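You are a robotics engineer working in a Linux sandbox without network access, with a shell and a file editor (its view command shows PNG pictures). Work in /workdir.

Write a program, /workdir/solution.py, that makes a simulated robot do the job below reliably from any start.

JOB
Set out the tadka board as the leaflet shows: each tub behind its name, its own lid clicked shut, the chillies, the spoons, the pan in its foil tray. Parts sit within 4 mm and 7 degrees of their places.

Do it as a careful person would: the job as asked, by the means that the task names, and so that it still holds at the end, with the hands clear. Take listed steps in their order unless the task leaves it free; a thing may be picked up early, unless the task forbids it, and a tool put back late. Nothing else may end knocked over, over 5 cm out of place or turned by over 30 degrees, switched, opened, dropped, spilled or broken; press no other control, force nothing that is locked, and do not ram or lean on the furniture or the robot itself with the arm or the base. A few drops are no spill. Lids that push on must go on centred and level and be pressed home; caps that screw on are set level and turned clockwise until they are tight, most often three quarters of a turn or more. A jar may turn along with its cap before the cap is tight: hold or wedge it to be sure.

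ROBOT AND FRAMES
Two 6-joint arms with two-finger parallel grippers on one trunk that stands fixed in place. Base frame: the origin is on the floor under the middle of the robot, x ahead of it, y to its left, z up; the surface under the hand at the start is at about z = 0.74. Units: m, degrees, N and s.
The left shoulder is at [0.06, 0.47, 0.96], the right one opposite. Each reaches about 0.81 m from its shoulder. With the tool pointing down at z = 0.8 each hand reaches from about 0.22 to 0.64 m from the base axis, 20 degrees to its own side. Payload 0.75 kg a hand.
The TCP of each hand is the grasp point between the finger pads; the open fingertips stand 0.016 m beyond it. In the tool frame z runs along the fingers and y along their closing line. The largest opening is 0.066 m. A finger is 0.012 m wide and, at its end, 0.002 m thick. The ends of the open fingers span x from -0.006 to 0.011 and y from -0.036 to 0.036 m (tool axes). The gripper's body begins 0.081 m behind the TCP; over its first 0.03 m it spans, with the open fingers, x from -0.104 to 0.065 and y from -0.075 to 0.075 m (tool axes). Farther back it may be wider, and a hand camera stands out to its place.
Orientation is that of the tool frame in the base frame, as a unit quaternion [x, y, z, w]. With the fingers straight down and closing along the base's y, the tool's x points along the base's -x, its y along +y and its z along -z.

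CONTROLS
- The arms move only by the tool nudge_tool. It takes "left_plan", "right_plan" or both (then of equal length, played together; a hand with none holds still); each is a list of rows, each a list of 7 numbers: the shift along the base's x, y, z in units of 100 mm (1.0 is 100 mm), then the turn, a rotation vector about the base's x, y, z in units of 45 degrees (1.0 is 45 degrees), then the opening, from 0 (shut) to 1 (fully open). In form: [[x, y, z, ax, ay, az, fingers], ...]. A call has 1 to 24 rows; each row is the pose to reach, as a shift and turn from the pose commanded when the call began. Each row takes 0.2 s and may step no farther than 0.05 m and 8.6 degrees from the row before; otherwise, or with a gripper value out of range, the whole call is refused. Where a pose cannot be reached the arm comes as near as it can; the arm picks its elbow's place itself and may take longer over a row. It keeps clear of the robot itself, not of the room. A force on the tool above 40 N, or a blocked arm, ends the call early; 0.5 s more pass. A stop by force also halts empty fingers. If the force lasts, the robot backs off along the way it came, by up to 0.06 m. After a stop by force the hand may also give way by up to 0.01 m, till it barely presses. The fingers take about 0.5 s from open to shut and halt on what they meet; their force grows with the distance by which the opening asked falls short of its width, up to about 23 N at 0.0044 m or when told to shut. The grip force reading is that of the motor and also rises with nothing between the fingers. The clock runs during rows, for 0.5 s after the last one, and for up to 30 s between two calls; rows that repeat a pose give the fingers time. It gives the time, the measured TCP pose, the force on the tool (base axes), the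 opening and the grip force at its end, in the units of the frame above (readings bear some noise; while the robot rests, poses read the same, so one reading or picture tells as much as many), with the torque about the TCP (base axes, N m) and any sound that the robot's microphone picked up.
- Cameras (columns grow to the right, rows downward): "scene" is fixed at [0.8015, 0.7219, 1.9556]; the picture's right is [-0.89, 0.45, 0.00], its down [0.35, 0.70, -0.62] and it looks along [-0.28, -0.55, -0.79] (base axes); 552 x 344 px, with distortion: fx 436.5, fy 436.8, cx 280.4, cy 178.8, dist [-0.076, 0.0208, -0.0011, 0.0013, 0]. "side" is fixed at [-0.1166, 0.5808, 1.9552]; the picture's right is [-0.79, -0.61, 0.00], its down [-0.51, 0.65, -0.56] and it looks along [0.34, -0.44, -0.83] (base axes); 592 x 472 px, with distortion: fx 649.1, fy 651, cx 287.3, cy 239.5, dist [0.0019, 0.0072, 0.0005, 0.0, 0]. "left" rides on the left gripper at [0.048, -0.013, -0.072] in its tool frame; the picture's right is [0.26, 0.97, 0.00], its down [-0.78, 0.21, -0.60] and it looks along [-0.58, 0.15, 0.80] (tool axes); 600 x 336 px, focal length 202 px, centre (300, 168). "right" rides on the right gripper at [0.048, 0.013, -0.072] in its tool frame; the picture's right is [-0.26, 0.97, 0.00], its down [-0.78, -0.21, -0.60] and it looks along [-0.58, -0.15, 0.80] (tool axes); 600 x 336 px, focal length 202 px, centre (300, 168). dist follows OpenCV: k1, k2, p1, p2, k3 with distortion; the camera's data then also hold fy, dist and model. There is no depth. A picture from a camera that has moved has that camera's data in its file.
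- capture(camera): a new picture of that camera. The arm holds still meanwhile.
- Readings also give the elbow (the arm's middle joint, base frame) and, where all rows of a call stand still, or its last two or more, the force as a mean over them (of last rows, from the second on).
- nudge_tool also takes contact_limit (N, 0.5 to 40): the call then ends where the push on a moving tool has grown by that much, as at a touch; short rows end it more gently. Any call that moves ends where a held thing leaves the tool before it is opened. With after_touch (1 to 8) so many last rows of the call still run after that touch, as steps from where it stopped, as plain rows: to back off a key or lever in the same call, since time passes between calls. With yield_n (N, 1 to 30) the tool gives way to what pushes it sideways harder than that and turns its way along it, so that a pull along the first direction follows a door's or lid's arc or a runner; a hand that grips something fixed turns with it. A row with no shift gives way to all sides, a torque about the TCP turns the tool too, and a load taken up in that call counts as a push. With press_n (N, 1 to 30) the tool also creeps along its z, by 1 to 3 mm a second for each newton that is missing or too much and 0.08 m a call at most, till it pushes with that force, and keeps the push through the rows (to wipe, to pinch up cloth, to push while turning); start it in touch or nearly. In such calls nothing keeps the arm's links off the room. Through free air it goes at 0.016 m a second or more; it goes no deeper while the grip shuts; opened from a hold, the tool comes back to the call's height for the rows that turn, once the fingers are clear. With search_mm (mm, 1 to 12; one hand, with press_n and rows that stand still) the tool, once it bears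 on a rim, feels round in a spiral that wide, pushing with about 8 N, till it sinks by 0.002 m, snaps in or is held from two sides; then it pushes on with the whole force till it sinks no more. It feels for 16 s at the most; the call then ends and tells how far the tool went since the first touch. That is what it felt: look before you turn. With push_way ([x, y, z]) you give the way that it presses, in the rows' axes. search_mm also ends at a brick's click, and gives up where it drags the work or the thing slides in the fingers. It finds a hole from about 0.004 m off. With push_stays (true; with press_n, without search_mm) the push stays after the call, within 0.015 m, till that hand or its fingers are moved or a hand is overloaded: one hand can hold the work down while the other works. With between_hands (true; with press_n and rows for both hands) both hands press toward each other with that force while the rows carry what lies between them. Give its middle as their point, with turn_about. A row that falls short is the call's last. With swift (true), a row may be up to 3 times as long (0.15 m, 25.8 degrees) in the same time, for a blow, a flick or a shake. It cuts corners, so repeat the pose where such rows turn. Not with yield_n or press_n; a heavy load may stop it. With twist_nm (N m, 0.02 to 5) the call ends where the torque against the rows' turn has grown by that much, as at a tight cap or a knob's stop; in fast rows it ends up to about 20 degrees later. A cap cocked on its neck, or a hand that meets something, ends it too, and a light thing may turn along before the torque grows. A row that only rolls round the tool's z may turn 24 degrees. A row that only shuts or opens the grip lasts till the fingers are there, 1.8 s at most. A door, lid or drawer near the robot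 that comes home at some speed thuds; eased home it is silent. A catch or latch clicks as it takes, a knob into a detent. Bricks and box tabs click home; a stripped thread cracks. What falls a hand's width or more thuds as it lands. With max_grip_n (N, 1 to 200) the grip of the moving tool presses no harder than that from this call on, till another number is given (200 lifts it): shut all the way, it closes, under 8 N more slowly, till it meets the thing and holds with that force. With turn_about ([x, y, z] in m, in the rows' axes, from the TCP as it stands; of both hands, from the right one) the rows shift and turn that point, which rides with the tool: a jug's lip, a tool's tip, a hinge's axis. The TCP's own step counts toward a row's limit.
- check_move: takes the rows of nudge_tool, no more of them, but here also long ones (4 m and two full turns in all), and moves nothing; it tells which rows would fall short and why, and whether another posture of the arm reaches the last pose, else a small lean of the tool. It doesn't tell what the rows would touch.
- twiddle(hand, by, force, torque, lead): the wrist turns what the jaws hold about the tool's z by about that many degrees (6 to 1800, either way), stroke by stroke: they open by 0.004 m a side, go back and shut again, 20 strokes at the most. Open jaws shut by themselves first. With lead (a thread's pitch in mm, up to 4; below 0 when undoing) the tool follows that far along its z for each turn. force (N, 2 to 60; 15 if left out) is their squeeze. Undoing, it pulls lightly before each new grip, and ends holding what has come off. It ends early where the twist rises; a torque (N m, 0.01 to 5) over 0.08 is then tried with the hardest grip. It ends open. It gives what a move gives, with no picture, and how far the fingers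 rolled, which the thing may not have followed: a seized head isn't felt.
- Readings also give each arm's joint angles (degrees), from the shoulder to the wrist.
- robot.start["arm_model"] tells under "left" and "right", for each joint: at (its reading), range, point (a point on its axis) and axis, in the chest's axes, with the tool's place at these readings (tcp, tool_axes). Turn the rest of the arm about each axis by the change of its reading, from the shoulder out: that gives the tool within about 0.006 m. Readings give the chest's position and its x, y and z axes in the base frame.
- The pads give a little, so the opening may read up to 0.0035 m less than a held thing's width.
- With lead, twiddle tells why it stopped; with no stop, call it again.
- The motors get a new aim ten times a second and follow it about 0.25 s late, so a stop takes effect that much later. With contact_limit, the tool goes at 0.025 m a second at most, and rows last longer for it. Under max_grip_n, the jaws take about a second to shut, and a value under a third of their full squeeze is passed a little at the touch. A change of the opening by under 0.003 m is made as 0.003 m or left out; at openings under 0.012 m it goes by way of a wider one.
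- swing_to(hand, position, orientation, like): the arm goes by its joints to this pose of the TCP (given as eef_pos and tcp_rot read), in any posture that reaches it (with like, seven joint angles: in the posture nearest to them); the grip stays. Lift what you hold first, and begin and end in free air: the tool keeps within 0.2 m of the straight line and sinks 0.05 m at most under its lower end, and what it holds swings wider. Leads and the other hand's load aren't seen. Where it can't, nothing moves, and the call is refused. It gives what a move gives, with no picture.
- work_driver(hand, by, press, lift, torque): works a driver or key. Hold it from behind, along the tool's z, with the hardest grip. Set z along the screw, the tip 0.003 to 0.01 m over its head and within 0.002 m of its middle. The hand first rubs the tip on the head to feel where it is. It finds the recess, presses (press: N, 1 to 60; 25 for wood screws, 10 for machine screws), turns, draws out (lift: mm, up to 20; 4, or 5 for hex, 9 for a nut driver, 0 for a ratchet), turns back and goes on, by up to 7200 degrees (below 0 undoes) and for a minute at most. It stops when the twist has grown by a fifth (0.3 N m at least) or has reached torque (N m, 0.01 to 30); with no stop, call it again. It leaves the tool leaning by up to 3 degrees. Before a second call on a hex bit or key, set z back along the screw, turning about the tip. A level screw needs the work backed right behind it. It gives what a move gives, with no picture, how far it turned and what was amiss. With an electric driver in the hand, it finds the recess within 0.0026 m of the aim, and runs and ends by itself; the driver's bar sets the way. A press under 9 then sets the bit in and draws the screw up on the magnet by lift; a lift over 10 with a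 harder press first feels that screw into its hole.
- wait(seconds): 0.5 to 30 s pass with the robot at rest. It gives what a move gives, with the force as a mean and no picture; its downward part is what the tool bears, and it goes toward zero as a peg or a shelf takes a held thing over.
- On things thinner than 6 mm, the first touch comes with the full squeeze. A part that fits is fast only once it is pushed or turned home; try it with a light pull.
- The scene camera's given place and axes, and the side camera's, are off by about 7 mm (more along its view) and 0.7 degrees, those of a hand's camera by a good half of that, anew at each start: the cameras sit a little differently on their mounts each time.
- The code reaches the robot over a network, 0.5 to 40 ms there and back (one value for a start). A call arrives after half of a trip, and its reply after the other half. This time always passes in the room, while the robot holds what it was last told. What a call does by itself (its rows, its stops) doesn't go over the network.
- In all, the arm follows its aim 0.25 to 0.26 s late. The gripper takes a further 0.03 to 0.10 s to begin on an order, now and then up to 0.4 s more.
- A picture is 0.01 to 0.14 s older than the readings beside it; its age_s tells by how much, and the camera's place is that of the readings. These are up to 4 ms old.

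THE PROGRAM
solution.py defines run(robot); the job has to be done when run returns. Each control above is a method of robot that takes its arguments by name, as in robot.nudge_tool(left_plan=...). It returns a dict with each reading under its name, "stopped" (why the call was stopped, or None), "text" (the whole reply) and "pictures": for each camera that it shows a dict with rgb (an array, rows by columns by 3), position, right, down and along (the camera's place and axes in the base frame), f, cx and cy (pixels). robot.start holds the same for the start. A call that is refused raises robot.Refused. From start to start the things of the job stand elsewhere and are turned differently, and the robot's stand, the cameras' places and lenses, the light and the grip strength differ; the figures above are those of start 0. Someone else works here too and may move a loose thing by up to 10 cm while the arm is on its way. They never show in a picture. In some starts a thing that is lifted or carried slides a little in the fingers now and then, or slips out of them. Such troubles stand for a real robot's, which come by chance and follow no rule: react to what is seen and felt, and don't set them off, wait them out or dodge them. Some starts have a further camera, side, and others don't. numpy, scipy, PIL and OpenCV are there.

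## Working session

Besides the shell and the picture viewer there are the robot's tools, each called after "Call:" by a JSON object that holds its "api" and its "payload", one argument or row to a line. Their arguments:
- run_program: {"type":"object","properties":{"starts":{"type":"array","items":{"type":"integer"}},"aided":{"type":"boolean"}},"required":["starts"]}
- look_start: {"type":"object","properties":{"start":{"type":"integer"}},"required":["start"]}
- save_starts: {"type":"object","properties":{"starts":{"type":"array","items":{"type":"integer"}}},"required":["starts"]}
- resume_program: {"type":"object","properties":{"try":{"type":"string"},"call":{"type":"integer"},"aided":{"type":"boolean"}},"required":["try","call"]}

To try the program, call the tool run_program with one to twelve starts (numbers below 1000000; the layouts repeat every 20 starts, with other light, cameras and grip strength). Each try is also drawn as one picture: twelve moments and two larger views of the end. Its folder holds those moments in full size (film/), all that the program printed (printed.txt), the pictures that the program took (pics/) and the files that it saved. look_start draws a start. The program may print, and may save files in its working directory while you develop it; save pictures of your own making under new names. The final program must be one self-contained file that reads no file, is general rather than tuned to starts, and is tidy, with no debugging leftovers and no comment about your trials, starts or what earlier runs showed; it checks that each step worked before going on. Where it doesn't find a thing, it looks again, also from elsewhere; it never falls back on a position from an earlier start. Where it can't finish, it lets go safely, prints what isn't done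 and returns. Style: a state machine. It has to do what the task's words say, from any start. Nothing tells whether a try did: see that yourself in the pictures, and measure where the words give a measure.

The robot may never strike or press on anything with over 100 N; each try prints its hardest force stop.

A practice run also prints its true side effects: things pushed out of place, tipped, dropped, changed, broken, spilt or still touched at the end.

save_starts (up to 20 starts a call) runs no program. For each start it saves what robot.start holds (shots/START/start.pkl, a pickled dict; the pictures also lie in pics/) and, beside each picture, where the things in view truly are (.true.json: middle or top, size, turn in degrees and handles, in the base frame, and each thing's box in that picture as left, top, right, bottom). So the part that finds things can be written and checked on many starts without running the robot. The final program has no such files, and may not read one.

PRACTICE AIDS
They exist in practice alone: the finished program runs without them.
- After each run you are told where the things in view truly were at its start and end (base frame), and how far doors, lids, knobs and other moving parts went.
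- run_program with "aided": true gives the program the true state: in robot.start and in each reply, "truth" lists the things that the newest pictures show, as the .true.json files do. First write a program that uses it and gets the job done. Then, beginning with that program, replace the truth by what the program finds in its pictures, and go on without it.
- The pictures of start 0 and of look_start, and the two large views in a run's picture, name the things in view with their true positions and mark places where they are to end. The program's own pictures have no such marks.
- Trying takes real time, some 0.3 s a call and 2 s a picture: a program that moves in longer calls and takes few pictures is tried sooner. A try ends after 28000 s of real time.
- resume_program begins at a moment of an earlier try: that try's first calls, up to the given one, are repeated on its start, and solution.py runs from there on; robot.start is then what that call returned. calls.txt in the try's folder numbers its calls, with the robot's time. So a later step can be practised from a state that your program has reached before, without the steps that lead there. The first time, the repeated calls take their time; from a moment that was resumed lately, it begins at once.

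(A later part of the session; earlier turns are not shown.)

Call:
{"api": "run_program", "payload": {
  "starts": [240,242,243,246,249,250,251,253,254,255,257,259]
}}

```text
start 240: the program ran to its end; ended at 1063 s after 811 calls; force stops 0; side effects: none; picture: runs/084_start240/film.png
truly, at the start (base frame, m): tadka board middle [0.444, -0.033, 0.771], turned -92.0 degrees; ghee tub middle [0.54, -0.243, 0.773], turned -62.0 degrees; hing tub middle [0.477, -0.245, 0.773], turned -90.0 degrees; cumin tub middle [0.56, -0.391, 0.773], turned 8.0 degrees; mustard tub middle [0.477, -0.325, 0.773], turned -90.0 degrees; garlic tub middle [0.477, -0.405, 0.773], turned -90.0 degrees; turmeric tub middle [0.557, -0.325, 0.773], turned -90.0 degrees; large ghee spoon middle [0.573, 0.24, 0.818], turned -85.0 degrees; medium cumin spoon middle [0.561, 0.343, 0.811], turned -85.0 degrees; small hing spoon middle [0.563, 0.291, 0.806], turned -85.0 degrees; foil drip tray middle [0.455, 0.338, 0.762], turned -85.0 degrees; black tadka pan middle [0.333, 0.282, 0.77], turned -77.0 degrees; whole chilli middle [0.401, 0.198, 0.755], turned -94.0 degrees; whole chilli middle [0.453, 0.202, 0.755], turned -85.0 degrees; whole chilli middle [0.505, 0.207, 0.755], turned -76.0 degrees; yellow lid middle [0.317, -0.325, 0.755], turned 90.0 degrees
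truly, at the end (base frame, m): tadka board middle [0.43, -0.031, 0.771], turned -87.0 degrees; ghee tub middle [0.523, -0.066, 0.776], turned -88.0 degrees; hing tub middle [0.529, -0.135, 0.776], turned -86.0 degrees; cumin tub middle [0.445, -0.068, 0.776], turned -85.0 degrees; mustard tub middle [0.449, -0.141, 0.776], turned -88.0 degrees; garlic tub middle [0.364, -0.071, 0.776], turned -88.0 degrees; turmeric tub middle [0.369, -0.143, 0.776], turned -86.0 degrees; large ghee spoon middle [0.547, 0.093, 0.833], turned -87.0 degrees; medium cumin spoon middle [0.547, 0.045, 0.826], turned -87.0 degrees; small hing spoon middle [0.545, 0.005, 0.821], turned -87.0 degrees; foil drip tray middle [0.367, 0.037, 0.766], turned 127.0 degrees; black tadka pan middle [0.32, 0.033, 0.777], turned -177.0 degrees; whole chilli middle [0.48, 0.006, 0.774], turned 3.0 degrees; whole chilli middle [0.48, 0.047, 0.774], turned 4.0 degrees; whole chilli middle [0.478, 0.087, 0.774], turned 1.0 degrees; yellow lid middle [0.523, -0.066, 0.797], turned -43.0 degrees
Setback on trying to see that the part sits where it should (right chilli): stopped in row 3 (left hand): the arm was blocked (hand on something outside); the commanded pose is now the measured one
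The tadka board is set out.

start 242: the program ran to its end; ended at 1020 s after 767 calls; force stops 0; side effects: none; picture: runs/084_start242/film.png
truly, at the start (base frame, m): tadka board middle [0.525, 0.026, 0.771], turned -90.0 degrees; ghee tub middle [0.617, -0.189, 0.773], turned -91.0 degrees; hing tub middle [0.537, -0.188, 0.773], turned -91.0 degrees; cumin tub middle [0.628, -0.352, 0.773], turned -24.0 degrees; mustard tub middle [0.518, -0.266, 0.773], turned -79.0 degrees; garlic tub middle [0.532, -0.335, 0.773], turned 97.0 degrees; turmeric tub middle [0.615, -0.269, 0.773], turned -91.0 degrees; large ghee spoon middle [0.626, 0.305, 0.818], turned -85.0 degrees; medium cumin spoon middle [0.614, 0.408, 0.811], turned -85.0 degrees; small hing spoon middle [0.617, 0.356, 0.806], turned -85.0 degrees; foil drip tray middle [0.509, 0.403, 0.762], turned -85.0 degrees; black tadka pan middle [0.387, 0.347, 0.77], turned -77.0 degrees; whole chilli middle [0.454, 0.263, 0.755], turned -94.0 degrees; whole chilli middle [0.506, 0.267, 0.755], turned -85.0 degrees; whole chilli middle [0.559, 0.272, 0.755], turned -76.0 degrees; yellow lid middle [0.375, -0.265, 0.755], turned 89.0 degrees
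truly, at the end (base frame, m): tadka board middle [0.414, 0.013, 0.771], turned -90.0 degrees; ghee tub middle [0.504, -0.027, 0.776], turned -86.0 degrees; hing tub middle [0.505, -0.098, 0.776], turned -89.0 degrees; cumin tub middle [0.427, -0.024, 0.776], turned -90.0 degrees; mustard tub middle [0.425, -0.097, 0.776], turned -91.0 degrees; garlic tub middle [0.347, -0.024, 0.776], turned -92.0 degrees; turmeric tub middle [0.346, -0.096, 0.776], turned -90.0 degrees; large ghee spoon middle [0.537, 0.132, 0.833], turned -90.0 degrees; medium cumin spoon middle [0.534, 0.084, 0.826], turned -90.0 degrees; small hing spoon middle [0.531, 0.045, 0.821], turned -90.0 degrees; foil drip tray middle [0.354, 0.085, 0.766], turned 102.0 degrees; black tadka pan middle [0.307, 0.086, 0.777], turned -180.0 degrees; whole chilli middle [0.467, 0.125, 0.774], turned -1.0 degrees; whole chilli middle [0.465, 0.045, 0.774], turned -1.0 degrees; whole chilli middle [0.466, 0.085, 0.774], turned -1.0 degrees; yellow lid middle [0.504, -0.027, 0.797], turned -46.0 degrees
The tadka board is set out.

start 243: the program ran to its end; ended at 1163 s after 845 calls; force stops 0; side effects: none; picture: runs/084_start243/film.png
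truly, at the start (base frame, m): tadka board middle [0.54, 0.015, 0.771], turned -90.0 degrees; ghee tub middle [0.597, -0.182, 0.773], turned 69.0 degrees; hing tub middle [0.517, -0.19, 0.773], turned -26.0 degrees; cumin tub middle [0.607, -0.355, 0.773], turned -90.0 degrees; mustard tub middle [0.527, -0.275, 0.773], turned -90.0 degrees; garlic tub middle [0.527, -0.355, 0.773], turned -90.0 degrees; turmeric tub middle [0.607, -0.275, 0.773], turned -90.0 degrees; large ghee spoon middle [0.617, 0.27, 0.818], turned -88.0 degrees; medium cumin spoon middle [0.611, 0.374, 0.811], turned -88.0 degrees; small hing spoon middle [0.61, 0.322, 0.806], turned -88.0 degrees; foil drip tray middle [0.505, 0.375, 0.762], turned -88.0 degrees; black tadka pan middle [0.38, 0.326, 0.77], turned -80.0 degrees; whole chilli middle [0.443, 0.238, 0.755], turned -97.0 degrees; whole chilli middle [0.495, 0.239, 0.755], turned -88.0 degrees; whole chilli middle [0.548, 0.241, 0.755], turned -79.0 degrees; yellow lid middle [0.38, -0.278, 0.755], turned 94.0 degrees
truly, at the end (base frame, m): tadka board middle [0.411, 0.003, 0.771], turned -90.0 degrees; ghee tub middle [0.504, -0.034, 0.776], turned -91.0 degrees; hing tub middle [0.504, -0.106, 0.776], turned -89.0 degrees; cumin tub middle [0.423, -0.035, 0.776], turned -87.0 degrees; mustard tub middle [0.423, -0.107, 0.776], turned -90.0 degrees; garlic tub middle [0.344, -0.035, 0.776], turned -93.0 degrees; turmeric tub middle [0.344, -0.105, 0.776], turned -89.0 degrees; large ghee spoon middle [0.534, 0.122, 0.833], turned -90.0 degrees; medium cumin spoon middle [0.531, 0.077, 0.827], turned -90.0 degrees; small hing spoon middle [0.529, 0.033, 0.821], turned -90.0 degrees; foil drip tray middle [0.351, 0.075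, 0.766], turned -168.0 degrees; black tadka pan middle [0.303, 0.076, 0.777], turned -179.0 degrees; whole chilli middle [0.463, 0.115, 0.774], turned 1.0 degrees; whole chilli middle [0.463, 0.073, 0.774], turned -1.0 degrees; whole chilli middle [0.463, 0.035, 0.774], turned -1.0 degrees; yellow lid middle [0.504, -0.034, 0.797], turned -38.0 degrees
Setback on trying to bring it over its place (pan): stopped in row 7 (left hand): the held thing left the tool; the commanded pose is now the measured one
The tadka board is set out.

start 246: the program ran to its end; ended at 1198 s after 839 calls; force stops 0; side effects: none; picture: runs/084_start246/film.png
truly, at the start (base frame, m): tadka board middle [0.569, -0.021, 0.771], turned 176.0 degrees; ghee tub middle [0.672, -0.231, 0.773], turned -33.0 degrees; hing tub middle [0.577, -0.245, 0.773], turned -90.0 degrees; cumin tub middle [0.657, -0.405, 0.773], turned -90.0 degrees; mustard tub middle [0.577, -0.325, 0.773], turned -90.0 degrees; garlic tub middle [0.577, -0.405, 0.773], turned -90.0 degrees; turmeric tub middle [0.656, -0.338, 0.773], turned -123.0 degrees; large ghee spoon middle [0.674, 0.264, 0.818], turned -90.0 degrees; medium cumin spoon middle [0.672, 0.368, 0.811], turned -90.0 degrees; small hing spoon middle [0.67, 0.316, 0.806], turned -90.0 degrees; foil drip tray middle [0.567, 0.373, 0.762], turned -90.0 degrees; black tadka pan middle [0.44, 0.329, 0.77], turned -82.0 degrees; whole chilli middle [0.499, 0.239, 0.755], turned -99.0 degrees; whole chilli middle [0.552, 0.238, 0.755], turned -90.0 degrees; whole chilli middle [0.604, 0.238, 0.755], turned -81.0 degrees; yellow lid middle [0.417, -0.325, 0.755], turned 90.0 degrees
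truly, at the end (base frame, m): tadka board middle [0.415, -0.016, 0.771], turned -91.0 degrees; ghee tub middle [0.507, -0.055, 0.776], turned -91.0 degrees; hing tub middle [0.504, -0.128, 0.776], turned -90.0 degrees; cumin tub middle [0.427, -0.054, 0.776], turned -90.0 degrees; mustard tub middle [0.425, -0.127, 0.776], turned -92.0 degrees; garlic tub middle [0.348, -0.052, 0.776], turned -92.0 degrees; turmeric tub middle [0.346, -0.124, 0.776], turned -90.0 degrees; large ghee spoon middle [0.54, 0.1, 0.833], turned -91.0 degrees; medium cumin spoon middle [0.537, 0.053, 0.826], turned -91.0 degrees; small hing spoon middle [0.534, 0.012, 0.821], turned -91.0 degrees; foil drip tray middle [0.357, 0.057, 0.766], turned 101.0 degrees; black tadka pan middle [0.31, 0.058, 0.777], turned 179.0 degrees; whole chilli middle [0.469, 0.096, 0.774], turned -2.0 degrees; whole chilli middle [0.469, 0.056, 0.774], turned 0.0 degrees; whole chilli middle [0.469, 0.015, 0.774], turned -1.0 degrees; yellow lid middle [0.507, -0.055, 0.797], turned -136.0 degrees
The tadka board is set out.

start 249: the program ran to its end; ended at 1285 s after 953 calls; force stops 0; side effects: none; picture: runs/084_start249/film.png
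truly, at the start (base frame, m): tadka board middle [0.51, -0.031, 0.771], turned -88.0 degrees; ghee tub middle [0.607, -0.245, 0.773], turned -90.0 degrees; hing tub middle [0.527, -0.245, 0.773], turned -90.0 degrees; cumin tub middle [0.607, -0.405, 0.773], turned -90.0 degrees; mustard tub middle [0.527, -0.325, 0.773], turned -90.0 degrees; garlic tub middle [0.527, -0.405, 0.773], turned -90.0 degrees; turmeric tub middle [0.592, -0.314, 0.773], turned -94.0 degrees; large ghee spoon middle [0.622, 0.219, 0.818], turned -94.0 degrees; medium cumin spoon middle [0.625, 0.323, 0.811], turned -94.0 degrees; small hing spoon middle [0.62, 0.271, 0.806], turned -94.0 degrees; foil drip tray middle [0.52, 0.333, 0.762], turned -94.0 degrees; black tadka pan middle [0.391, 0.296, 0.77], turned -86.0 degrees; whole chilli middle [0.446, 0.203, 0.755], turned -103.0 degrees; whole chilli middle [0.498, 0.199, 0.755], turned -94.0 degrees; whole chilli middle [0.555, 0.19, 0.755], turned 117.0 degrees; yellow lid middle [0.367, -0.325, 0.755], turned 90.0 degrees
truly, at the end (base frame, m): tadka board middle [0.415, -0.008, 0.771], turned -89.0 degrees; ghee tub middle [0.508, -0.044, 0.776], turned -90.0 degrees; hing tub middle [0.51, -0.116, 0.776], turned -88.0 degrees; cumin tub middle [0.429, -0.044, 0.776], turned -88.0 degrees; mustard tub middle [0.429, -0.118, 0.776], turned -90.0 degrees; garlic tub middle [0.349, -0.048, 0.776], turned -91.0 degrees; turmeric tub middle [0.349, -0.119, 0.776], turned -88.0 degrees; large ghee spoon middle [0.534, 0.114, 0.833], turned -89.0 degrees; medium cumin spoon middle [0.532, 0.069, 0.827], turned -89.0 degrees; small hing spoon middle [0.531, 0.029, 0.821], turned -89.0 degrees; foil drip tray middle [0.353,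 0.063, 0.765], turned -122.0 degrees; black tadka pan middle [0.305, 0.061, 0.777], turned -179.0 degrees; whole chilli middle [0.468, 0.024, 0.774], turned 0.0 degrees; whole chilli middle [0.465, 0.066, 0.774], turned 1.0 degrees; whole chilli middle [0.465, 0.106, 0.774], turned 1.0 degrees; yellow lid middle [0.508, -0.044, 0.797], turned -43.0 degrees
Setback on trying to choose the hand, the grasp and the way (small spoon): no grasp will do
The tadka board is set out.

start 250: the program ran to its end; ended at 985 s after 690 calls; force stops 0; side effects: none; picture: runs/084_start250/film.png
truly, at the start (base frame, m): tadka board middle [0.585, -0.076, 0.771], turned -94.0 degrees; ghee tub middle [0.654, -0.299, 0.773], turned -89.0 degrees; hing tub middle [0.574, -0.3, 0.773], turned -89.0 degrees; cumin tub middle [0.655, -0.459, 0.773], turned -89.0 degrees; mustard tub middle [0.556, -0.369, 0.773], turned 102.0 degrees; garlic tub middle [0.575, -0.46, 0.773], turned -89.0 degrees; turmeric tub middle [0.655, -0.379, 0.773], turned -89.0 degrees; large ghee spoon middle [0.679, 0.189, 0.818], turned -87.0 degrees; medium cumin spoon middle [0.67, 0.292, 0.811], turned -87.0 degrees; small hing spoon middle [0.671, 0.24, 0.806], turned -87.0 degrees; foil drip tray middle [0.565, 0.291, 0.762], turned -87.0 degrees; black tadka pan middle [0.441, 0.239, 0.77], turned -79.0 degrees; whole chilli middle [0.506, 0.152, 0.755], turned -96.0 degrees; whole chilli middle [0.558, 0.155, 0.755], turned -87.0 degrees; whole chilli middle [0.61, 0.158, 0.755], turned -78.0 degrees; yellow lid middle [0.415, -0.381, 0.755], turned 91.0 degrees
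truly, at the end (base frame, m): tadka board middle [0.439, -0.05, 0.771], turned -90.0 degrees; ghee tub middle [0.531, -0.089, 0.776], turned -90.0 degrees; hing tub middle [0.53, -0.161, 0.776], turned -88.0 degrees; cumin tub middle [0.452, -0.087, 0.776], turned -89.0 degrees; mustard tub middle [0.451, -0.16, 0.776], turned -91.0 degrees; garlic tub middle [0.37, -0.088, 0.776], turned -92.0 degrees; turmeric tub middle [0.371, -0.161, 0.776], turned -92.0 degrees; large ghee spoon middle [0.562, 0.068, 0.833], turned -90.0 degrees; medium cumin spoon middle [0.559, 0.02, 0.826], turned -90.0 degrees; small hing spoon middle [0.556, -0.021, 0.821], turned -90.0 degrees; foil drip tray middle [0.379, 0.022, 0.765], turned 146.0 degrees; black tadka pan middle [0.331, 0.02, 0.777], turned -180.0 degrees; whole chilli middle [0.491, -0.017, 0.774], turned 1.0 degrees; whole chilli middle [0.49, 0.062, 0.774], turned 0.0 degrees; whole chilli middle [0.495, 0.022, 0.774], turned 0.0 degrees; yellow lid middle [0.531, -0.089, 0.797], turned 43.0 degrees
Setback on trying to bring it over its place (middle chilli): stopped in row 5 (left hand): the held thing left the tool; the commanded pose is now the measured one
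The tadka board is set out.

start 251: the program ran to its end; ended at 997 s after 747 calls; force stops 0; side effects: none; picture: runs/084_start251/film.png
truly, at the start (base frame, m): tadka board middle [0.455, -0.073, 0.771], turned -90.0 degrees; ghee tub middle [0.579, -0.28, 0.773], turned -90.0 degrees; hing tub middle [0.499, -0.28, 0.773], turned -90.0 degrees; cumin tub middle [0.579, -0.44, 0.773], turned -90.0 degrees; mustard tub middle [0.499, -0.36, 0.773], turned -90.0 degrees; garlic tub middle [0.499, -0.44, 0.773], turned -90.0 degrees; turmeric tub middle [0.579, -0.36, 0.773], turned -90.0 degrees; large ghee spoon middle [0.559, 0.217, 0.818], turned -88.0 degrees; medium cumin spoon middle [0.553, 0.321, 0.811], turned -88.0 degrees; small hing spoon middle [0.552, 0.269, 0.806], turned -88.0 degrees; foil drip tray middle [0.447, 0.321, 0.762], turned -88.0 degrees; black tadka pan middle [0.323, 0.271, 0.77], turned -80.0 degrees; whole chilli middle [0.386, 0.184, 0.755], turned -97.0 degrees; whole chilli middle [0.438, 0.185, 0.755], turned -88.0 degrees; whole chilli middle [0.491, 0.187, 0.755], turned -79.0 degrees; yellow lid middle [0.349, -0.349, 0.755], turned -90.0 degrees
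truly, at the end (base frame, m): tadka board middle [0.407, -0.031, 0.771], turned -91.0 degrees; ghee tub middle [0.497, -0.069, 0.776], turned -93.0 degrees; hing tub middle [0.498, -0.142, 0.776], turned -90.0 degrees; cumin tub middle [0.42, -0.067, 0.776], turned -89.0 degrees; mustard tub middle [0.417, -0.141, 0.776], turned -91.0 degrees; garlic tub middle [0.338, -0.068, 0.776], turned -93.0 degrees; turmeric tub middle [0.338, -0.141, 0.776], turned -89.0 degrees; large ghee spoon middle [0.53, 0.086, 0.833], turned -91.0 degrees; medium cumin spoon middle [0.527, 0.038, 0.826], turned -91.0 degrees; small hing spoon middle [0.523, -0.001, 0.821], turned -91.0 degrees; foil drip tray middle [0.347, 0.042, 0.766], turned 124.0 degrees; black tadka pan middle [0.299, 0.042, 0.777], turned 179.0 degrees; whole chilli middle [0.459, 0.043, 0.774], turned -1.0 degrees; whole chilli middle [0.458, 0.001, 0.774], turned -1.0 degrees; whole chilli middle [0.459, 0.081, 0.774], turned 0.0 degrees; yellow lid middle [0.497, -0.069, 0.797], turned 89.0 degrees
The tadka board is set out.

start 253: the program ran to its end; ended at 975 s after 729 calls; force stops 0; side effects: none; picture: runs/084_start253/film.png
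truly, at the start (base frame, m): tadka board middle [0.464, 0.018, 0.771], turned -93.0 degrees; ghee tub middle [0.557, -0.195, 0.773], turned -90.0 degrees; hing tub middle [0.477, -0.195, 0.773], turned -90.0 degrees; cumin tub middle [0.576, -0.364, 0.773], turned -120.0 degrees; mustard tub middle [0.477, -0.275, 0.773], turned -90.0 degrees; garlic tub middle [0.477, -0.355, 0.773], turned -90.0 degrees; turmeric tub middle [0.566, -0.26, 0.773], turned -47.0 degrees; large ghee spoon middle [0.579, 0.289, 0.818], turned -89.0 degrees; medium cumin spoon middle [0.574, 0.393, 0.811], turned -89.0 degrees; small hing spoon middle [0.573, 0.341, 0.806], turned -89.0 degrees; foil drip tray middle [0.469, 0.394, 0.762], turned -89.0 degrees; black tadka pan middle [0.343, 0.346, 0.77], turned -81.0 degrees; whole chilli middle [0.405, 0.258, 0.755], turned -98.0 degrees; whole chilli middle [0.458, 0.259, 0.755], turned -89.0 degrees; whole chilli middle [0.51, 0.26, 0.755], turned -80.0 degrees; yellow lid middle [0.317, -0.275, 0.755], turned 90.0 degrees
truly, at the end (base frame, m): tadka board middle [0.408, 0.012, 0.771], turned -93.0 degrees; ghee tub middle [0.497, -0.03, 0.776], turned -93.0 degrees; hing tub middle [0.495, -0.104, 0.776], turned -91.0 degrees; cumin tub middle [0.419, -0.027, 0.776], turned -92.0 degrees; mustard tub middle [0.414, -0.098, 0.776], turned -93.0 degrees; garlic tub middle [0.339, -0.023, 0.776], turned -94.0 degrees; turmeric tub middle [0.336, -0.095, 0.776], turned -91.0 degrees; large ghee spoon middle [0.536, 0.125, 0.833], turned -93.0 degrees; medium cumin spoon middle [0.531, 0.078, 0.827], turned -93.0 degrees; small hing spoon middle [0.526, 0.037, 0.821], turned -93.0 degrees; foil drip tray middle [0.351, 0.086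, 0.766], turned 122.0 degrees; black tadka pan middle [0.303, 0.087, 0.777], turned 177.0 degrees; whole chilli middle [0.46, 0.041, 0.774], turned -2.0 degrees; whole chilli middle [0.465, 0.08, 0.774], turned -2.0 degrees; whole chilli middle [0.465, 0.123, 0.774], turned -2.0 degrees; yellow lid middle [0.497, -0.03, 0.797], turned -47.0 degrees
The tadka board is set out.

start 254: the program ran to its end; ended at 1471 s after 974 calls; force stops 0; side effects: none; picture: runs/084_start254/film.png
truly, at the start (base frame, m): tadka board middle [0.441, 0.026, 0.771], turned -2.0 degrees; ghee tub middle [0.588, -0.182, 0.773], turned -163.0 degrees; hing tub middle [0.492, -0.18, 0.773], turned -87.0 degrees; cumin tub middle [0.579, -0.336, 0.773], turned -87.0 degrees; mustard tub middle [0.495, -0.26, 0.773], turned -87.0 degrees; garlic tub middle [0.499, -0.339, 0.773], turned -87.0 degrees; turmeric tub middle [0.575, -0.256, 0.773], turned -87.0 degrees; large ghee spoon middle [0.569, 0.281, 0.818], turned -84.0 degrees; medium cumin spoon middle [0.556, 0.385, 0.811], turned -84.0 degrees; small hing spoon middle [0.559, 0.333, 0.806], turned -84.0 degrees; foil drip tray middle [0.451, 0.378, 0.762], turned -84.0 degrees; black tadka pan middle [0.33, 0.321, 0.77], turned -76.0 degrees; whole chilli middle [0.398, 0.237, 0.755], turned -93.0 degrees; whole chilli middle [0.45, 0.242, 0.755], turned -84.0 degrees; whole chilli middle [0.502, 0.247, 0.755], turned -75.0 degrees; yellow lid middle [0.328, -0.286, 0.755], turned 96.0 degrees
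truly, at the end (base frame, m): tadka board middle [0.357, 0.003, 0.771], turned -1.0 degrees; ghee tub middle [0.396, 0.094, 0.776], turned -3.0 degrees; hing tub middle [0.529, -0.204, 0.773], turned -90.0 degrees; cumin tub middle [0.396, 0.015, 0.776], turned -3.0 degrees; mustard tub middle [0.468, 0.013, 0.776], turned -1.0 degrees; garlic tub middle [0.395, -0.064, 0.776], turned -3.0 degrees; turmeric tub middle [0.464, -0.068, 0.776], turned 0.0 degrees; large ghee spoon middle [0.24, 0.129, 0.833], turned -1.0 degrees; medium cumin spoon middle [0.286, 0.125, 0.827], turned -1.0 degrees; small hing spoon middle [0.328, 0.12, 0.821], turned -1.0 degrees; foil drip tray middle [0.284, -0.055, 0.766], turned 101.0 degrees; black tadka pan middle [0.284, -0.104, 0.777], turned -91.0 degrees; whole chilli middle [0.325, 0.057, 0.774], turned 89.0 degrees; whole chilli middle [0.286, 0.057, 0.774], turned 89.0 degrees; whole chilli middle [0.246, 0.061, 0.774], turned 88.0 degrees; yellow lid middle [0.396, 0.094, 0.797], turned 49.0 degrees
Setback on trying to choose the hand, the grasp and the way (hing tub): no grasp will do
Setback on trying to choose the hand, the grasp and the way (hing tub): no grasp will do
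Setback on trying to choose the hand, the grasp and the way (hing tub): no grasp will do
Setback on trying to choose the hand, the grasp and the way (hing tub): no grasp will do
Setback on trying to choose the hand, the grasp and the way (hing tub): no grasp will do
Setback on trying to choose the hand, the grasp and the way (hing tub): no grasp will do
Setback on trying to choose the hand, the grasp and the way (hing tub): no grasp will do
Setback on trying to choose the hand, the grasp and the way (hing tub): no grasp will do
Setback on trying to choose the hand, the grasp and the way (hing tub): no grasp will do
Not done: hing tub, green lid

start 255: the program ran to its end; ended at 1482 s after 1110 calls; force stops 0; side effects: none; picture: runs/084_start255/film.png
truly, at the start (base frame, m): tadka board middle [0.509, 0.029, 0.771], turned -86.0 degrees; ghee tub middle [0.568, -0.183, 0.773], turned 162.0 degrees; hing tub middle [0.482, -0.184, 0.773], turned 76.0 degrees; cumin tub middle [0.557, -0.355, 0.773], turned -90.0 degrees; mustard tub middle [0.483, -0.262, 0.773], turned 36.0 degrees; garlic tub middle [0.477, -0.355, 0.773], turned -90.0 degrees; turmeric tub middle [0.557, -0.275, 0.773], turned -90.0 degrees; large ghee spoon middle [0.694, 0.278, 0.743], turned -78.0 degrees; medium cumin spoon middle [0.571, 0.388, 0.811], turned -92.0 degrees; small hing spoon middle [0.567, 0.336, 0.806], turned -92.0 degrees; foil drip tray middle [0.465, 0.396, 0.762], turned -92.0 degrees; black tadka pan middle [0.338, 0.355, 0.77], turned -84.0 degrees; whole chilli middle [0.395, 0.263, 0.755], turned -101.0 degrees; whole chilli middle [0.447, 0.261, 0.755], turned -92.0 degrees; whole chilli middle [0.499, 0.259, 0.755], turned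 -83.0 degrees; yellow lid middle [0.317, -0.275, 0.755], turned 90.0 degrees
truly, at the end (base frame, m): tadka board middle [0.42, 0.012, 0.771], turned -89.0 degrees; ghee tub middle [0.514, -0.024, 0.776], turned -88.0 degrees; hing tub middle [0.516, -0.096, 0.776], turned -87.0 degrees; cumin tub middle [0.434, -0.026, 0.776], turned -88.0 degrees; mustard tub middle [0.436, -0.097, 0.776], turned -88.0 degrees; garlic tub middle [0.354, -0.027, 0.776], turned -91.0 degrees; turmeric tub middle [0.355, -0.099, 0.776], turned -87.0 degrees; large ghee spoon middle [0.539, 0.138, 0.833], turned -88.0 degrees; medium cumin spoon middle [0.538, 0.086, 0.826], turned -89.0 degrees; small hing spoon middle [0.536, 0.046, 0.821], turned -89.0 degrees; foil drip tray middle [0.358, 0.082, 0.766], turned -122.0 degrees; black tadka pan middle [0.311, 0.08, 0.777], turned -178.0 degrees; whole chilli middle [0.472, 0.045, 0.774], turned 2.0 degrees; whole chilli middle [0.471, 0.085, 0.774], turned 1.0 degrees; whole chilli middle [0.47, 0.125, 0.774], turned 3.0 degrees; yellow lid middle [0.514, -0.024, 0.797], turned -44.0 degrees
Setback on trying to choose the hand, the grasp and the way (large spoon): no grasp will do
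Setback on trying to choose the hand, the grasp and the way (large spoon): no grasp will do
The tadka board is set out.

start 257: the program ran to its end; ended at 1099 s after 854 calls; force stops 0; side effects: none; picture: runs/084_start257/film.png
truly, at the start (base frame, m): tadka board middle [0.485, -0.03, 0.771], turned -93.0 degrees; ghee tub middle [0.607, -0.245, 0.773], turned -90.0 degrees; hing tub middle [0.533, -0.255, 0.773], turned -15.0 degrees; cumin tub middle [0.607, -0.405, 0.773], turned -90.0 degrees; mustard tub middle [0.527, -0.325, 0.773], turned -90.0 degrees; garlic tub middle [0.527, -0.405, 0.773], turned -90.0 degrees; turmeric tub middle [0.618, -0.327, 0.773], turned -98.0 degrees; large ghee spoon middle [0.62, 0.26, 0.818], turned -87.0 degrees; medium cumin spoon middle [0.611, 0.364, 0.811], turned -87.0 degrees; small hing spoon middle [0.612, 0.312, 0.806], turned -87.0 degrees; foil drip tray middle [0.506, 0.362, 0.762], turned -87.0 degrees; black tadka pan middle [0.382, 0.309, 0.77], turned -79.0 degrees; whole chilli middle [0.448, 0.223, 0.755], turned -96.0 degrees; whole chilli middle [0.51, 0.22, 0.755], turned -98.0 degrees; whole chilli middle [0.552, 0.229, 0.755], turned -78.0 degrees; yellow lid middle [0.367, -0.325, 0.755], turned 90.0 degrees
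truly, at the end (base frame, m): tadka board middle [0.408, -0.003, 0.771], turned -94.0 degrees; ghee tub middle [0.497, -0.049, 0.776], turned -96.0 degrees; hing tub middle [0.494, -0.119, 0.776], turned -94.0 degrees; cumin tub middle [0.419, -0.041, 0.776], turned -95.0 degrees; mustard tub middle [0.412, -0.114, 0.776], turned -95.0 degrees; garlic tub middle [0.338, -0.037, 0.776], turned -96.0 degrees; turmeric tub middle [0.334, -0.109, 0.776], turned -93.0 degrees; large ghee spoon middle [0.538, 0.107, 0.833], turned -94.0 degrees; medium cumin spoon middle [0.532, 0.06, 0.827], turned -94.0 degrees; small hing spoon middle [0.526, 0.023, 0.821], turned -94.0 degrees; foil drip tray middle [0.353, 0.073, 0.765], turned 120.0 degrees; black tadka pan middle [0.307, 0.075, 0.777], turned 176.0 degrees; whole chilli middle [0.465, 0.066, 0.774], turned -3.0 degrees; whole chilli middle [0.468, 0.105, 0.774], turned -4.0 degrees; whole chilli middle [0.463, 0.024, 0.774], turned -5.0 degrees; yellow lid middle [0.497, -0.049, 0.797], turned -94.0 degrees
Setback on trying to take the part (green lid): the fingers did not get round it
Setback on trying to lower it into its place and let go (small spoon): it does not go in
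The tadka board is set out.

start 259: the program ran to its end; ended at 1053 s after 776 calls; force stops 0; side effects: none; picture: runs/084_start259/film.png
truly, at the start (base frame, m): tadka board middle [0.433, -0.08, 0.771], turned -92.0 degrees; ghee tub middle [0.557, -0.295, 0.773], turned -90.0 degrees; hing tub middle [0.484, -0.312, 0.773], turned 102.0 degrees; cumin tub middle [0.567, -0.465, 0.773], turned 152.0 degrees; mustard tub middle [0.477, -0.375, 0.773], turned -90.0 degrees; garlic tub middle [0.482, -0.444, 0.773], turned -144.0 degrees; turmeric tub middle [0.557, -0.375, 0.773], turned -90.0 degrees; large ghee spoon middle [0.581, 0.171, 0.818], turned -88.0 degrees; medium cumin spoon middle [0.575, 0.275, 0.811], turned -88.0 degrees; small hing spoon middle [0.574, 0.223, 0.806], turned -88.0 degrees; foil drip tray middle [0.469, 0.275, 0.762], turned -88.0 degrees; black tadka pan middle [0.344, 0.226, 0.77], turned -80.0 degrees; whole chilli middle [0.407, 0.138, 0.755], turned -97.0 degrees; whole chilli middle [0.46, 0.14, 0.755], turned -88.0 degrees; whole chilli middle [0.512, 0.142, 0.755], turned -79.0 degrees; yellow lid middle [0.317, -0.375, 0.755], turned 90.0 degrees
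truly, at the end (base frame, m): tadka board middle [0.411, -0.056, 0.771], turned -90.0 degrees; ghee tub middle [0.504, -0.093, 0.776], turned -89.0 degrees; hing tub middle [0.505, -0.165, 0.776], turned -87.0 degrees; cumin tub middle [0.424, -0.093, 0.776], turned -89.0 degrees; mustard tub middle [0.424, -0.165, 0.776], turned -91.0 degrees; garlic tub middle [0.343, -0.095, 0.776], turned -90.0 degrees; turmeric tub middle [0.345, -0.166, 0.776], turned -89.0 degrees; large ghee spoon middle [0.533, 0.064, 0.833], turned -90.0 degrees; medium cumin spoon middle [0.531, 0.016, 0.826], turned -90.0 degrees; small hing spoon middle [0.527, -0.024, 0.821], turned -92.0 degrees; foil drip tray middle [0.351, 0.016, 0.766], turned 102.0 degrees; black tadka pan middle [0.305, 0.014, 0.778], turned -180.0 degrees; whole chilli middle [0.463, -0.022, 0.774], turned 0.0 degrees; whole chilli middle [0.463, 0.018, 0.774], turned -1.0 degrees; whole chilli middle [0.464, 0.057, 0.774], turned 1.0 degrees; yellow lid middle [0.504, -0.093, 0.797], turned -45.0 degrees
The tadka board is set out.
```

```bash
cd /workdir; cp solution.py exp/final_B.py; rm -rf src_v4; cp -r src src_v4; ls runs/084_start254; cat runs/084_start254/printed.txt | tail -3
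```

```text
calls.txt
film
film.png
pics
printed.txt
solution.py
Setback on trying to choose the hand, the grasp and the way (hing tub): no grasp will do
Setback on trying to choose the hand, the grasp and the way (hing tub): no grasp will do
Not done: hing tub, green lid
```

View /workdir/runs/084_start254/film.png

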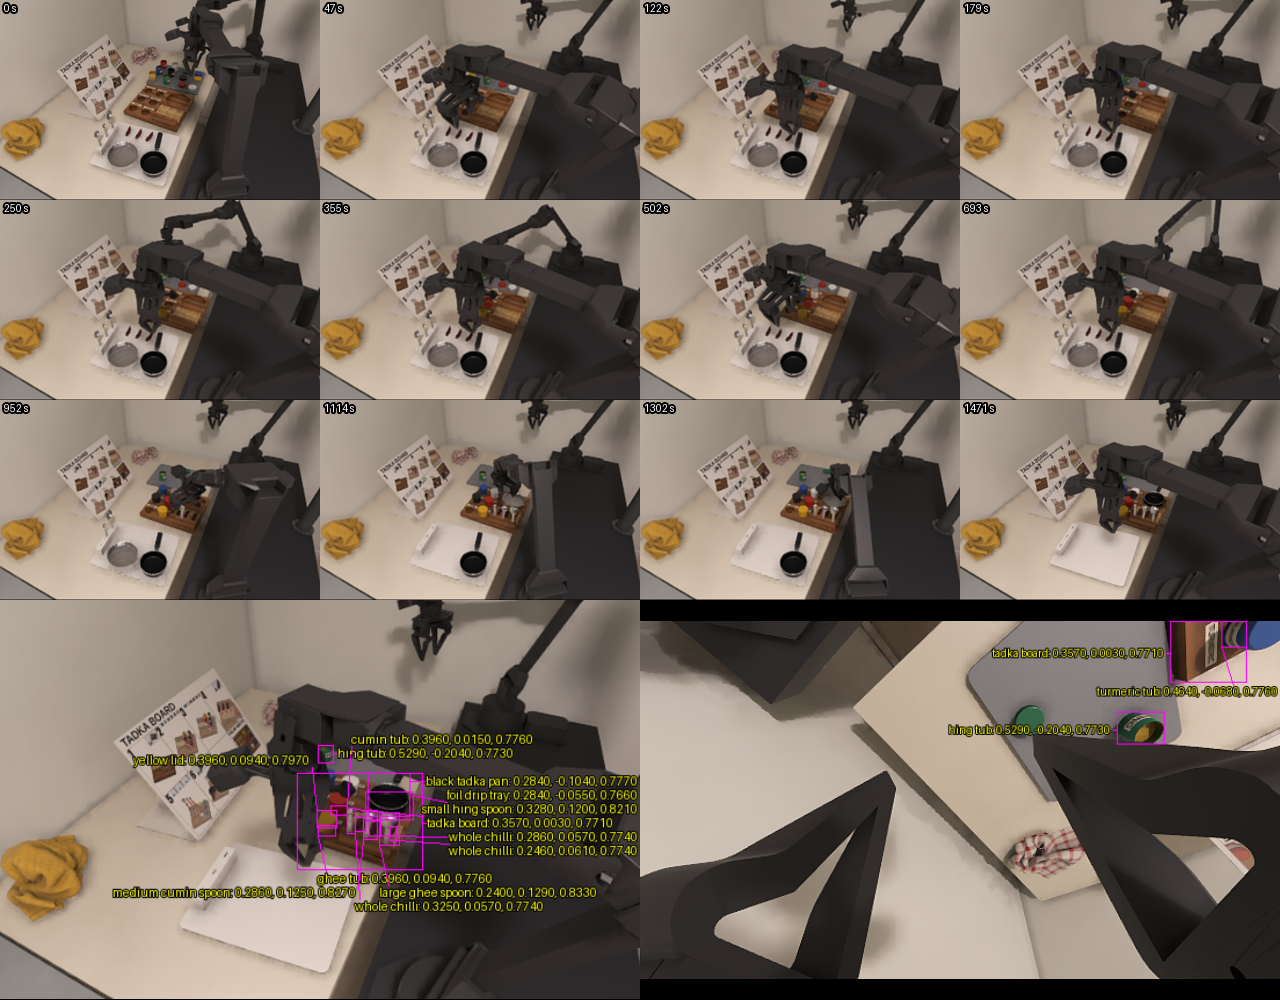

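```bash
cd /workdir/dev; cat > fin.py <<'EOF'
"""fin.py RUNprefix: the inspection views of each try"""
import sys,glob,os,cv2,numpy as np
ims=[]
for d in sorted(glob.glob(f'/workdir/runs/{sys.argv[1]}_*')):
    fs=sorted([f for f in glob.glob(d+'/pics/*.png') if '/000_' not in f],key=lambda f:int(os.path.basename(f).split('_')[0]))
    for f in (fs[-4],fs[-1]):
        im=cv2.imread(f)[::-1,::-1][70:,130:470].copy(); t=d[-3:]; cv2.putText(im,t,(3,16),0,.55,(0,0,0),3); cv2.putText(im,t,(3,16),0,.55,(0,255,255),1); ims.append(im)
c=4
while len(ims)%c: ims.append(ims[0]*0)
cv2.imwrite('/workdir/view/p.png',np.vstack([np.hstack(ims[i:i+c]) for i in range(0,len(ims),c)]))
EOF
python3 fin.py 084; cat util.py; grep -n "WELLS\b" ../src/25_board.py | head -3; sed -n 1,40p ../src/25_board.py
```

```text
import sys,os,glob,json,pickle,subprocess,time
subprocess.run([sys.executable,'/workdir/dev/build.py'])
sys.path.insert(0,'/workdir/dev')
from lib import *
np.set_printoptions(precision=2,suppress=True,linewidth=170)
def shot(s): return pickle.load(open(f'/workdir/shots/{s}/start.pkl','rb'))
def shot_truth(s): return json.load(open(f'/workdir/shots/{s}/pics/000_scene.true.json'))['things']
def cam_pose(c): return pose(c['position'],Rotation.from_matrix(np.array([c['right'],c['down'],c['along']]).T).as_matrix())
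def read_pose(h,r): return pose(r[h+'_eef_pos'],Rotation.from_quat(r[h+'_tcp_rot']).as_matrix())
def board_truth(t):
    b=[x for x in t if 'board' in x['name']][0]; return pose([*b['centre'][:2],0.766],rot_z(b['yaw']*DEG))
def captures(run):
    """yields (file, camera name, picture, last readings, truth) for each capture of a run"""
    L=pickle.load(open(f'/workdir/runs/{run}/log.pkl','rb')); fs=[f for f in sorted(glob.glob(f'/workdir/runs/{run}/pics/*.png'),key=lambda f:int(os.path.basename(f).split('_')[0])) if not os.path.basename(f).startswith('000_')]
    last=L[0][2]; k=0
    for n,a,r in L[1:]:
        if 'left_eef_pos' in r: last=r
        if n=='capture':
            c=a['camera']; p=dict(r['pictures'][c]); f=fs[k]; k+=1; assert c in f,(f,c)
            p['rgb']=cv2.imread(f)[...,::-1].copy(); yield os.path.basename(f)[:-4],c,p,last,r.get('truth')
def save(n,im): cv2.imwrite(f'/workdir/view/{n}.png',np.ascontiguousarray(np.clip(im,0,255).astype(np.uint8)[...,::-1]))
def canvas(view,k=1.5,gamma=1.0):
    im=(255*(view.rgb/255)**gamma).astype(np.uint8); return cv2.resize(im,None,fx=k,fy=k,interpolation=cv2.INTER_CUBIC)
def dots(im,uv,k=1.5,col=(0,255,0),r=1):
    for u in np.atleast_2d(uv): cv2.circle(im,tuple(np.rint((u+.5)*k-.5).astype(int).tolist()),r,col,-1)
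def text(im,t,y=14): cv2.putText(im,t,(3,y),0,.45,(0,0,0),3); cv2.putText(im,t,(3,y),0,.45,(255,255,0),1)
def sheet(n,ims,cols):
    H=max(i.shape[0] for i in ims);W=max(i.shape[1] for i in ims)
    ims=[cv2.copyMakeBorder(i,0,H-i.shape[0],0,W-i.shape[1],0) for i in ims]
    while len(ims)%cols: ims.append(np.zeros_like(ims[0]))
    save(n,np.vstack([np.hstack(ims[i:i+cols]) for i in range(0,len(ims),cols)]))
def readq(h,r):
    a=np.radians(r[h+'_joint angles'])[[0,1,3,4,5,6]]
    return a*[-1,1,1,-1,1,-1] if h=='left' else a
def plot(series,w=300,h=200,title='',ylim=None,marks=True):
    im=np.full((h,w,3),255,np.uint8); cols=[(0,0,255),(255,0,0),(0,160,0),(200,120,0),(150,0,200),(0,0,0)]
    series=[np.c_[np.arange(len(s)),s] if np.ndim(s)==1 else np.array(s) for s in series]; a=np.vstack(series); lo,hi=a.min(0),a.max(0)+1e-9
    if ylim: lo[1],hi[1]=ylim
    for s,c in zip(series,cols):
        p=np.rint(((s-lo)/(hi-lo)*[1,-1]+[0,1])*[w-10,h-24]+[5,18]).astype(np.int32)
        if marks!='only': cv2.polylines(im,[p],False,c)
        if marks:
            for u in p: cv2.circle(im,tuple(u.tolist()),1,c,-1)
    cv2.putText(im,f'{title} [{lo[1]:.2f},{hi[1]:.2f}]',(3,12),0,.4,(0,0,0)); cv2.rectangle(im,(0,0),(w-1,h-1),(180,180,180)); return im
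def load_cal(run):
    rec,state,cov,mounts=pickle.load(open(f'/workdir/runs/{run}/rec.pkl','rb'))
    cal=Calibration.__new__(Calibration); cal.state,cal.covariance,cal.mounts=state,cov,mounts; return rec,cal
def refine_shape(items,x0,sd,reaches=(8,6,4,3,2,1.5),thr=.04,quiet=False):
    """items(x) -> list of (view, outline in world, keep-mask or None). Gauss-Newton on edge offsets."""
    x=np.array(x0,float); sd=np.array(sd,float)
    for reach in reaches:
        base=items(x); J=[];r=[];A=[]
        for v,o,k in base:
            off,ac=find_edges(v,o,reach); ok=np.isfinite(off)&v.shows(v.project(o.points))&(True if k is None else k); A.append((ok,ac,v.project(o.points))); r.append(off[ok])
        r=np.concatenate(r)
        for i in range(len(x)):
            d=np.zeros(len(x)); d[i]=sd[i]*1e-3+1e-12
            J.append(np.concatenate([(((v.project(o.points)-p)*ac).sum(1))[ok] for (v,o,_),(ok,ac,p) in zip(items(x+d),A)])/1e-3)
        J=np.array(J).T; u=(x-x0)/sd; s=np.zeros(len(x)); sc=max(.4,reach/4)
        for _ in range(6):
            e=r-J@s; W=J.T/(1+(e/sc)**2)/(4*sc*sc); H=W@J+np.eye(len(x)); s=np.linalg.solve(H,W@r-u)
        x=x+s*sd
    if not quiet: print('n',len(r),'median |e|',np.median(abs(e)).round(3),'in .8',(abs(e)<.8).mean().round(2))
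    return x,np.sqrt(np.diag(np.linalg.inv(H)))*sd
def views(run,tag=None):
    rec,cal=load_cal(run); out=[]
    for r,c in zip(rec,captures(run)):
        if tag is None or r[0]==tag:
            v=View(c[2],cal.camera(r[1],r[2]),r[1],r[2]); v.tool=cal.tool(r[1],r[2]); v.name=c[0]; v.truth=c[4]; cover_fingers(v,v.tool,r[3]); out.append(v)
    return out
def upright(im): return np.ascontiguousarray(im[::-1,::-1])
def closeup(v,p,size,px=400,gamma=.8,up=UP):
    """a virtual camera aimed at p; returns the picture and a function that projects into it"""
    p=np.array(p,float); z=unit(p-v.eye); x=unit(np.cross(z,up)); y=np.cross(z,x); f=px*norm(p-v.eye)/size; R=np.array([x,y,z]).T
    g=(np.stack(np.meshgrid(np.arange(px),np.arange(px)),-1)-px/2)/f; P=v.eye+np.concatenate([g,np.ones((px,px,1))],-1)@R.T
    im=(255*(v.sample(v.rgb,v.project(P),cv2.INTER_CUBIC,cv2.BORDER_CONSTANT).clip(0,255)/255)**gamma).astype(np.uint8)
    def proj(Q): l=(np.asarray(Q)-v.eye)@R; return l[...,:2]/l[...,2:]*f+px/2
    return im,proj
def planeview(v,T,x0,x1,y0,y1,k=4,gamma=.8,grid=10):
    """the picture laid on the xy plane of T (mm), y up"""
    X,Y=np.meshgrid(np.arange(x0*k,x1*k)/k,np.arange(y1*k,y0*k,-1)/k); P=apply(T,np.stack([X,Y,0*X],-1)*MM)
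    im=(255*(np.clip(v.sample(v.rgb,v.project(P),cv2.INTER_CUBIC,cv2.BORDER_CONSTANT),0,255)/255)**gamma).astype(np.uint8)
    if grid:
        o=im.copy()
        for t in range(-400,400,grid):
            c=(255,0,0) if t%50==0 else (0,200,0); cv2.line(o,(int((t-x0)*k),0),(int((t-x0)*k),9999),c); cv2.line(o,(0,int((y1-t)*k)),(9999,int((y1-t)*k)),c)
        im=cv2.addWeighted(im,.75,o,.25,0)
        for t in range(-400,400,50): cv2.putText(im,str(t),(int((t-x0)*k),12),0,.4,(0,0,255)); cv2.putText(im,str(t),(2,int((y1-t)*k)),0,.4,(0,0,255))
    return im
COL=dict(ghee='yellow',hing='green',cumin='red',mustard='black',garlic='white',turmeric='blue')
def make(name):
    if 'tub' in name: return Tub(COL[name.split()[0]])
    if 'lid' in name: return Lid(Tub(name.split()[0]))
    if 'chilli' in name: return Chilli(name,GROOVES[0])
    if 'spoon' in name: return Spoon(name,*dict(large=(SLOTS[0],129.7,20.7,15),medium=(SLOTS[1],117.6,14.4,10.3),small=(SLOTS[2],106.2,9,6))[name.split()[0]])
    if 'foil' in name: return Foil()
    if 'pan' in name: return Pan(Foil())
def truth_pose(t):
    c=np.array(t['centre']); R=rot_z(t['yaw']*DEG); n=t['name']
    if 'spoon' in n:
        if t['tilt']>45: R=R@rot_x(-t['tilt']*DEG)
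        return pose(c-R@[0,t['size'][1]/2-.001,t['size'][2]/2],R)
    return pose(c-R@[.0475 if 'pan' in n else 0,0,t['size'][2]/2],R)
def overlay(v,th,place,size,px=300,solids=()):
    c=apply(place,np.vstack(th.clouds).mean(0) if not isinstance(th,Pan) else [.04,0,.03]); im,proj=closeup(v,c,size,px)
    o=th.shape(apply(inverse(place),v.eye)).placed(place); o=o[v.sees(o.points,solids)]
    if len(o):
        off,_=find_edges(v,o,1.5)
        for p,e in zip(proj(o.points),off): cv2.circle(im,tuple(np.rint(p).astype(int).tolist()),1,(0,255,0) if abs(e)<.9 else (255,0,255),-1)
    return im
def fit_shape(items,x0,sd,reaches=(6,4,3,2,1.5),thr=.04):
    """items(x) -> list of (view, outline in world); counts may vary with x"""
    x=np.array(x0,float); x0=x.copy(); sd=np.array(sd,float)
    for reach in reaches:
        M=[]
        for v,o in items(x):
            o=o[v.sees(o.points)]; off,ac=find_edges(v,o,reach); ok=np.isfinite(off); M.append((v.project(o.points)+off[:,None]*ac)[ok])
        def res(x):
            r=[]
            for (v,o),m in zip(items(x),M):
                if not len(m): continue
                p,n=v.normals(o); j=((m[:,None]-p)**2).sum(-1).argmin(1); r.append(((m-p[j])*n[j]).sum(1))
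            return np.concatenate(r)
        r=res(x); J=np.array([np.clip(res(x-d)-res(x+d),-1,1)/.1 for d in np.diag(sd*.05)]).T
        u=(x-x0)/sd; s=np.zeros(len(x)); sc=max(.4,reach/4)
        for _ in range(6):
            e=r-J@s; W=J.T/(1+(e/sc)**2)/(4*sc*sc); H=W@J+np.eye(len(x)); s=np.linalg.solve(H,W@r-u)
        x=x+s*sd
    print('n',len(r),'median |e|',np.median(abs(e)).round(3),'in .9',(abs(e)<.9).mean().round(2))
    return x,np.sqrt(np.diag(np.linalg.inv(H)))*sd
def seen_as(v,shape,place): return (v,shape(apply(inverse(place),v.eye)).placed(place))
def near_views(V,p,d,n=9): return sorted([v for v in V if v.shows(v.project(p)) and norm(v.eye-p)<d],key=lambda v:norm(v.eye-p))[:n]
def pics(run,ns,name='p',cols=3,k=1.0,gamma=.8,crop=None):
    C=list(captures(run)); ims=[]
    for n in ns:
        im=upright((255*(C[n-1][2]['rgb']/255)**gamma).astype(np.uint8))
        if crop: im=im[crop[1]:crop[3],crop[0]:crop[2]]
        im=cv2.resize(im,None,fx=k,fy=k,interpolation=cv2.INTER_CUBIC); text(im,str(n)); ims.append(im)
    sheet(name,ims,cols)
_CAP={}
def rec(run):
    """calibrated views of a traced run, numbered from 1 as in log.txt"""
    if len(run)==3: run=os.path.basename(glob.glob(f'/workdir/runs/{run}_*')[0])
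    if run not in _CAP: _CAP[run]=(pickle.load(open(f'/workdir/runs/{run}/rec.pkl','rb')),pickle.load(open(f'/workdir/runs/{run}/log.pkl','rb')),[f for f in sorted(glob.glob(f'/workdir/runs/{run}/pics/*.png'),key=lambda f:int(os.path.basename(f).split('_')[0])) if not os.path.basename(f).startswith('000_')])
    return _CAP[run]
def vw(run,n,cal=None):
    R,L,F=rec(run); r=R[n-1]; p=dict(L[r['call']][2]['pictures'][r['hand']]); p['rgb']=cv2.imread(F[n-1-len(R)])[...,::-1].copy()
    v=View(p,r['camera'] if cal is None else cal.camera(r['hand'],r['q']),r['hand'],r['q']); v.tool=r['tool'] if cal is None else cal.tool(r['hand'],r['q']); v.r=r; v.n=n; v.width=r['width']; cover_fingers(v,v.tool,r['width']); return v
def snap(run,k):
    import io,zlib,lib
    S=pickle.load(open(glob.glob(f'/workdir/runs/{run}*/snap.pkl')[0],'rb')); s=S[k]
    U=type('U',(pickle.Unpickler,),{'persistent_load':lambda s,p: None if p=='@robot' else p[1] if isinstance(p,tuple) else getattr(lib,p)})
    j=Job.__new__(Job); j.__dict__.update(U(io.BytesIO(zlib.decompress(s[3]))).load()); return j
def unroll(v,place,k=2,kz=3,gamma=.7,span=110):
    a=np.arange(-span*k,span*k)/k*DEG-math.pi/2; z=np.arange(44*kz,8*kz,-1)/kz*MM
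    P=apply(place,20.75*MM*bearings(a)[None]+z[:,None,None]*UP); im=v.sample(v.rgb,v.project(P),cv2.INTER_CUBIC,cv2.BORDER_CONSTANT)
    ok=((v.eye-P)*(bearings(a)@place[:3,:3].T)[None]).sum(-1)>0; im=im*(ok&v.shows(v.project(P)))[...,None]
    im=(255*(np.clip(im/np.percentile(im.max(2),99),0,1))**gamma).astype(np.uint8)
    for t in(-57,0,57): im[:5,(t+span)*k]=(255,0,255); im[-5:,(t+span)*k]=(255,0,255)
    return im
def tool_at(cal,h,r):
    a=Arm.__new__(Arm); a.hand=h; a.clicked=False; a.read(r); return cal.tool(h,a.q)
def truth_of(r,name):
    return next((t for t in r.get('truth') or [] if name in t['name']),None)
9:WELLS = {"yellow": (0.038, 0.092), "green": (0.110, 0.092), "red": (0.038, 0.012),
28:    for x, y in WELLS.values():


# ----------------------------------------------------------------------------------------------
# The board. Its frame lies in the middle of its top face, x to its right and y to its back.
# ----------------------------------------------------------------------------------------------
TABLE = 0.74
MAT_TOP = 0.749
BOARD_TOP = 0.766
WELLS = {"yellow": (0.038, 0.092), "green": (0.110, 0.092), "red": (0.038, 0.012),
         "black": (0.110, 0.012), "white": (0.038, -0.068), "blue": (0.110, -0.068)}
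SPICES = {"yellow": "ghee", "green": "hing", "red": "cumin",
          "black": "mustard", "white": "garlic", "blue": "turmeric"}
WELL_RADIUS = 0.0224
HOLE_DEPTH = 0.0138
RECESS, RECESS_RADIUS = (-0.073, -0.060), 0.063
FOIL_SEAT = (-0.0714, -0.0602)
GROOVES, GROOVE_Y = (-0.113, -0.073, -0.033), 0.052
TRAY_TOP, TRAY_FLOOR = 0.0062, 0.002
SLOTS, SLOT_Y = (-0.1191, -0.0711, -0.0311), 0.114
RAIL_TOP, SLOT_FLOOR = 0.036, 0.002
RAIL = Solid(pose([-0.0731, 0.1139, 0]), (0.1244, 0.0219, RAIL_TOP))
RECESS_WALLS = [Solid(pose((*RECESS, -HOLE_DEPTH), rot_z(turn * DEG)) @ pose((RECESS_RADIUS + 0.035, 0, 0)),
                      (0.07, 0.075, HOLE_DEPTH)) for turn in range(0, 360, 30)]


def make_board_outline():
    outline = Outline().rectangle(-0.145, 0.145, -0.13, 0.13, 0, 7 * MM)
    for x, y in WELLS.values():
        outline.arc((x, y, 0), WELL_RADIUS, 30, FALLS)
        outline.rectangle(x - 0.0282, x + 0.0282, y - 0.04, y - 0.0267, 0, 4.5 * MM, RISES)
    outline.arc((*RECESS, 0), RECESS_RADIUS, 60, FALLS)
    outline.rectangle(-0.1354, -0.0108, 0.011, 0.093, TRAY_TOP, 6 * MM, RISES)
    for x in GROOVES:
        outline.rectangle(x - 0.013, x + 0.0128, GROOVE_Y - 0.0352, GROOVE_Y + 0.0352, TRAY_TOP, 6 * MM, FALLS)
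    outline.rectangle(-0.1353, -0.0109, 0.103, 0.1248, RAIL_TOP, 4 * MM)
    for x in SLOTS:
        outline.rectangle(x - 0.0073, x + 0.0073, SLOT_Y - 0.0019, SLOT_Y + 0.0019, RAIL_TOP, 2.4 * MM, FALLS)
    return outline
```

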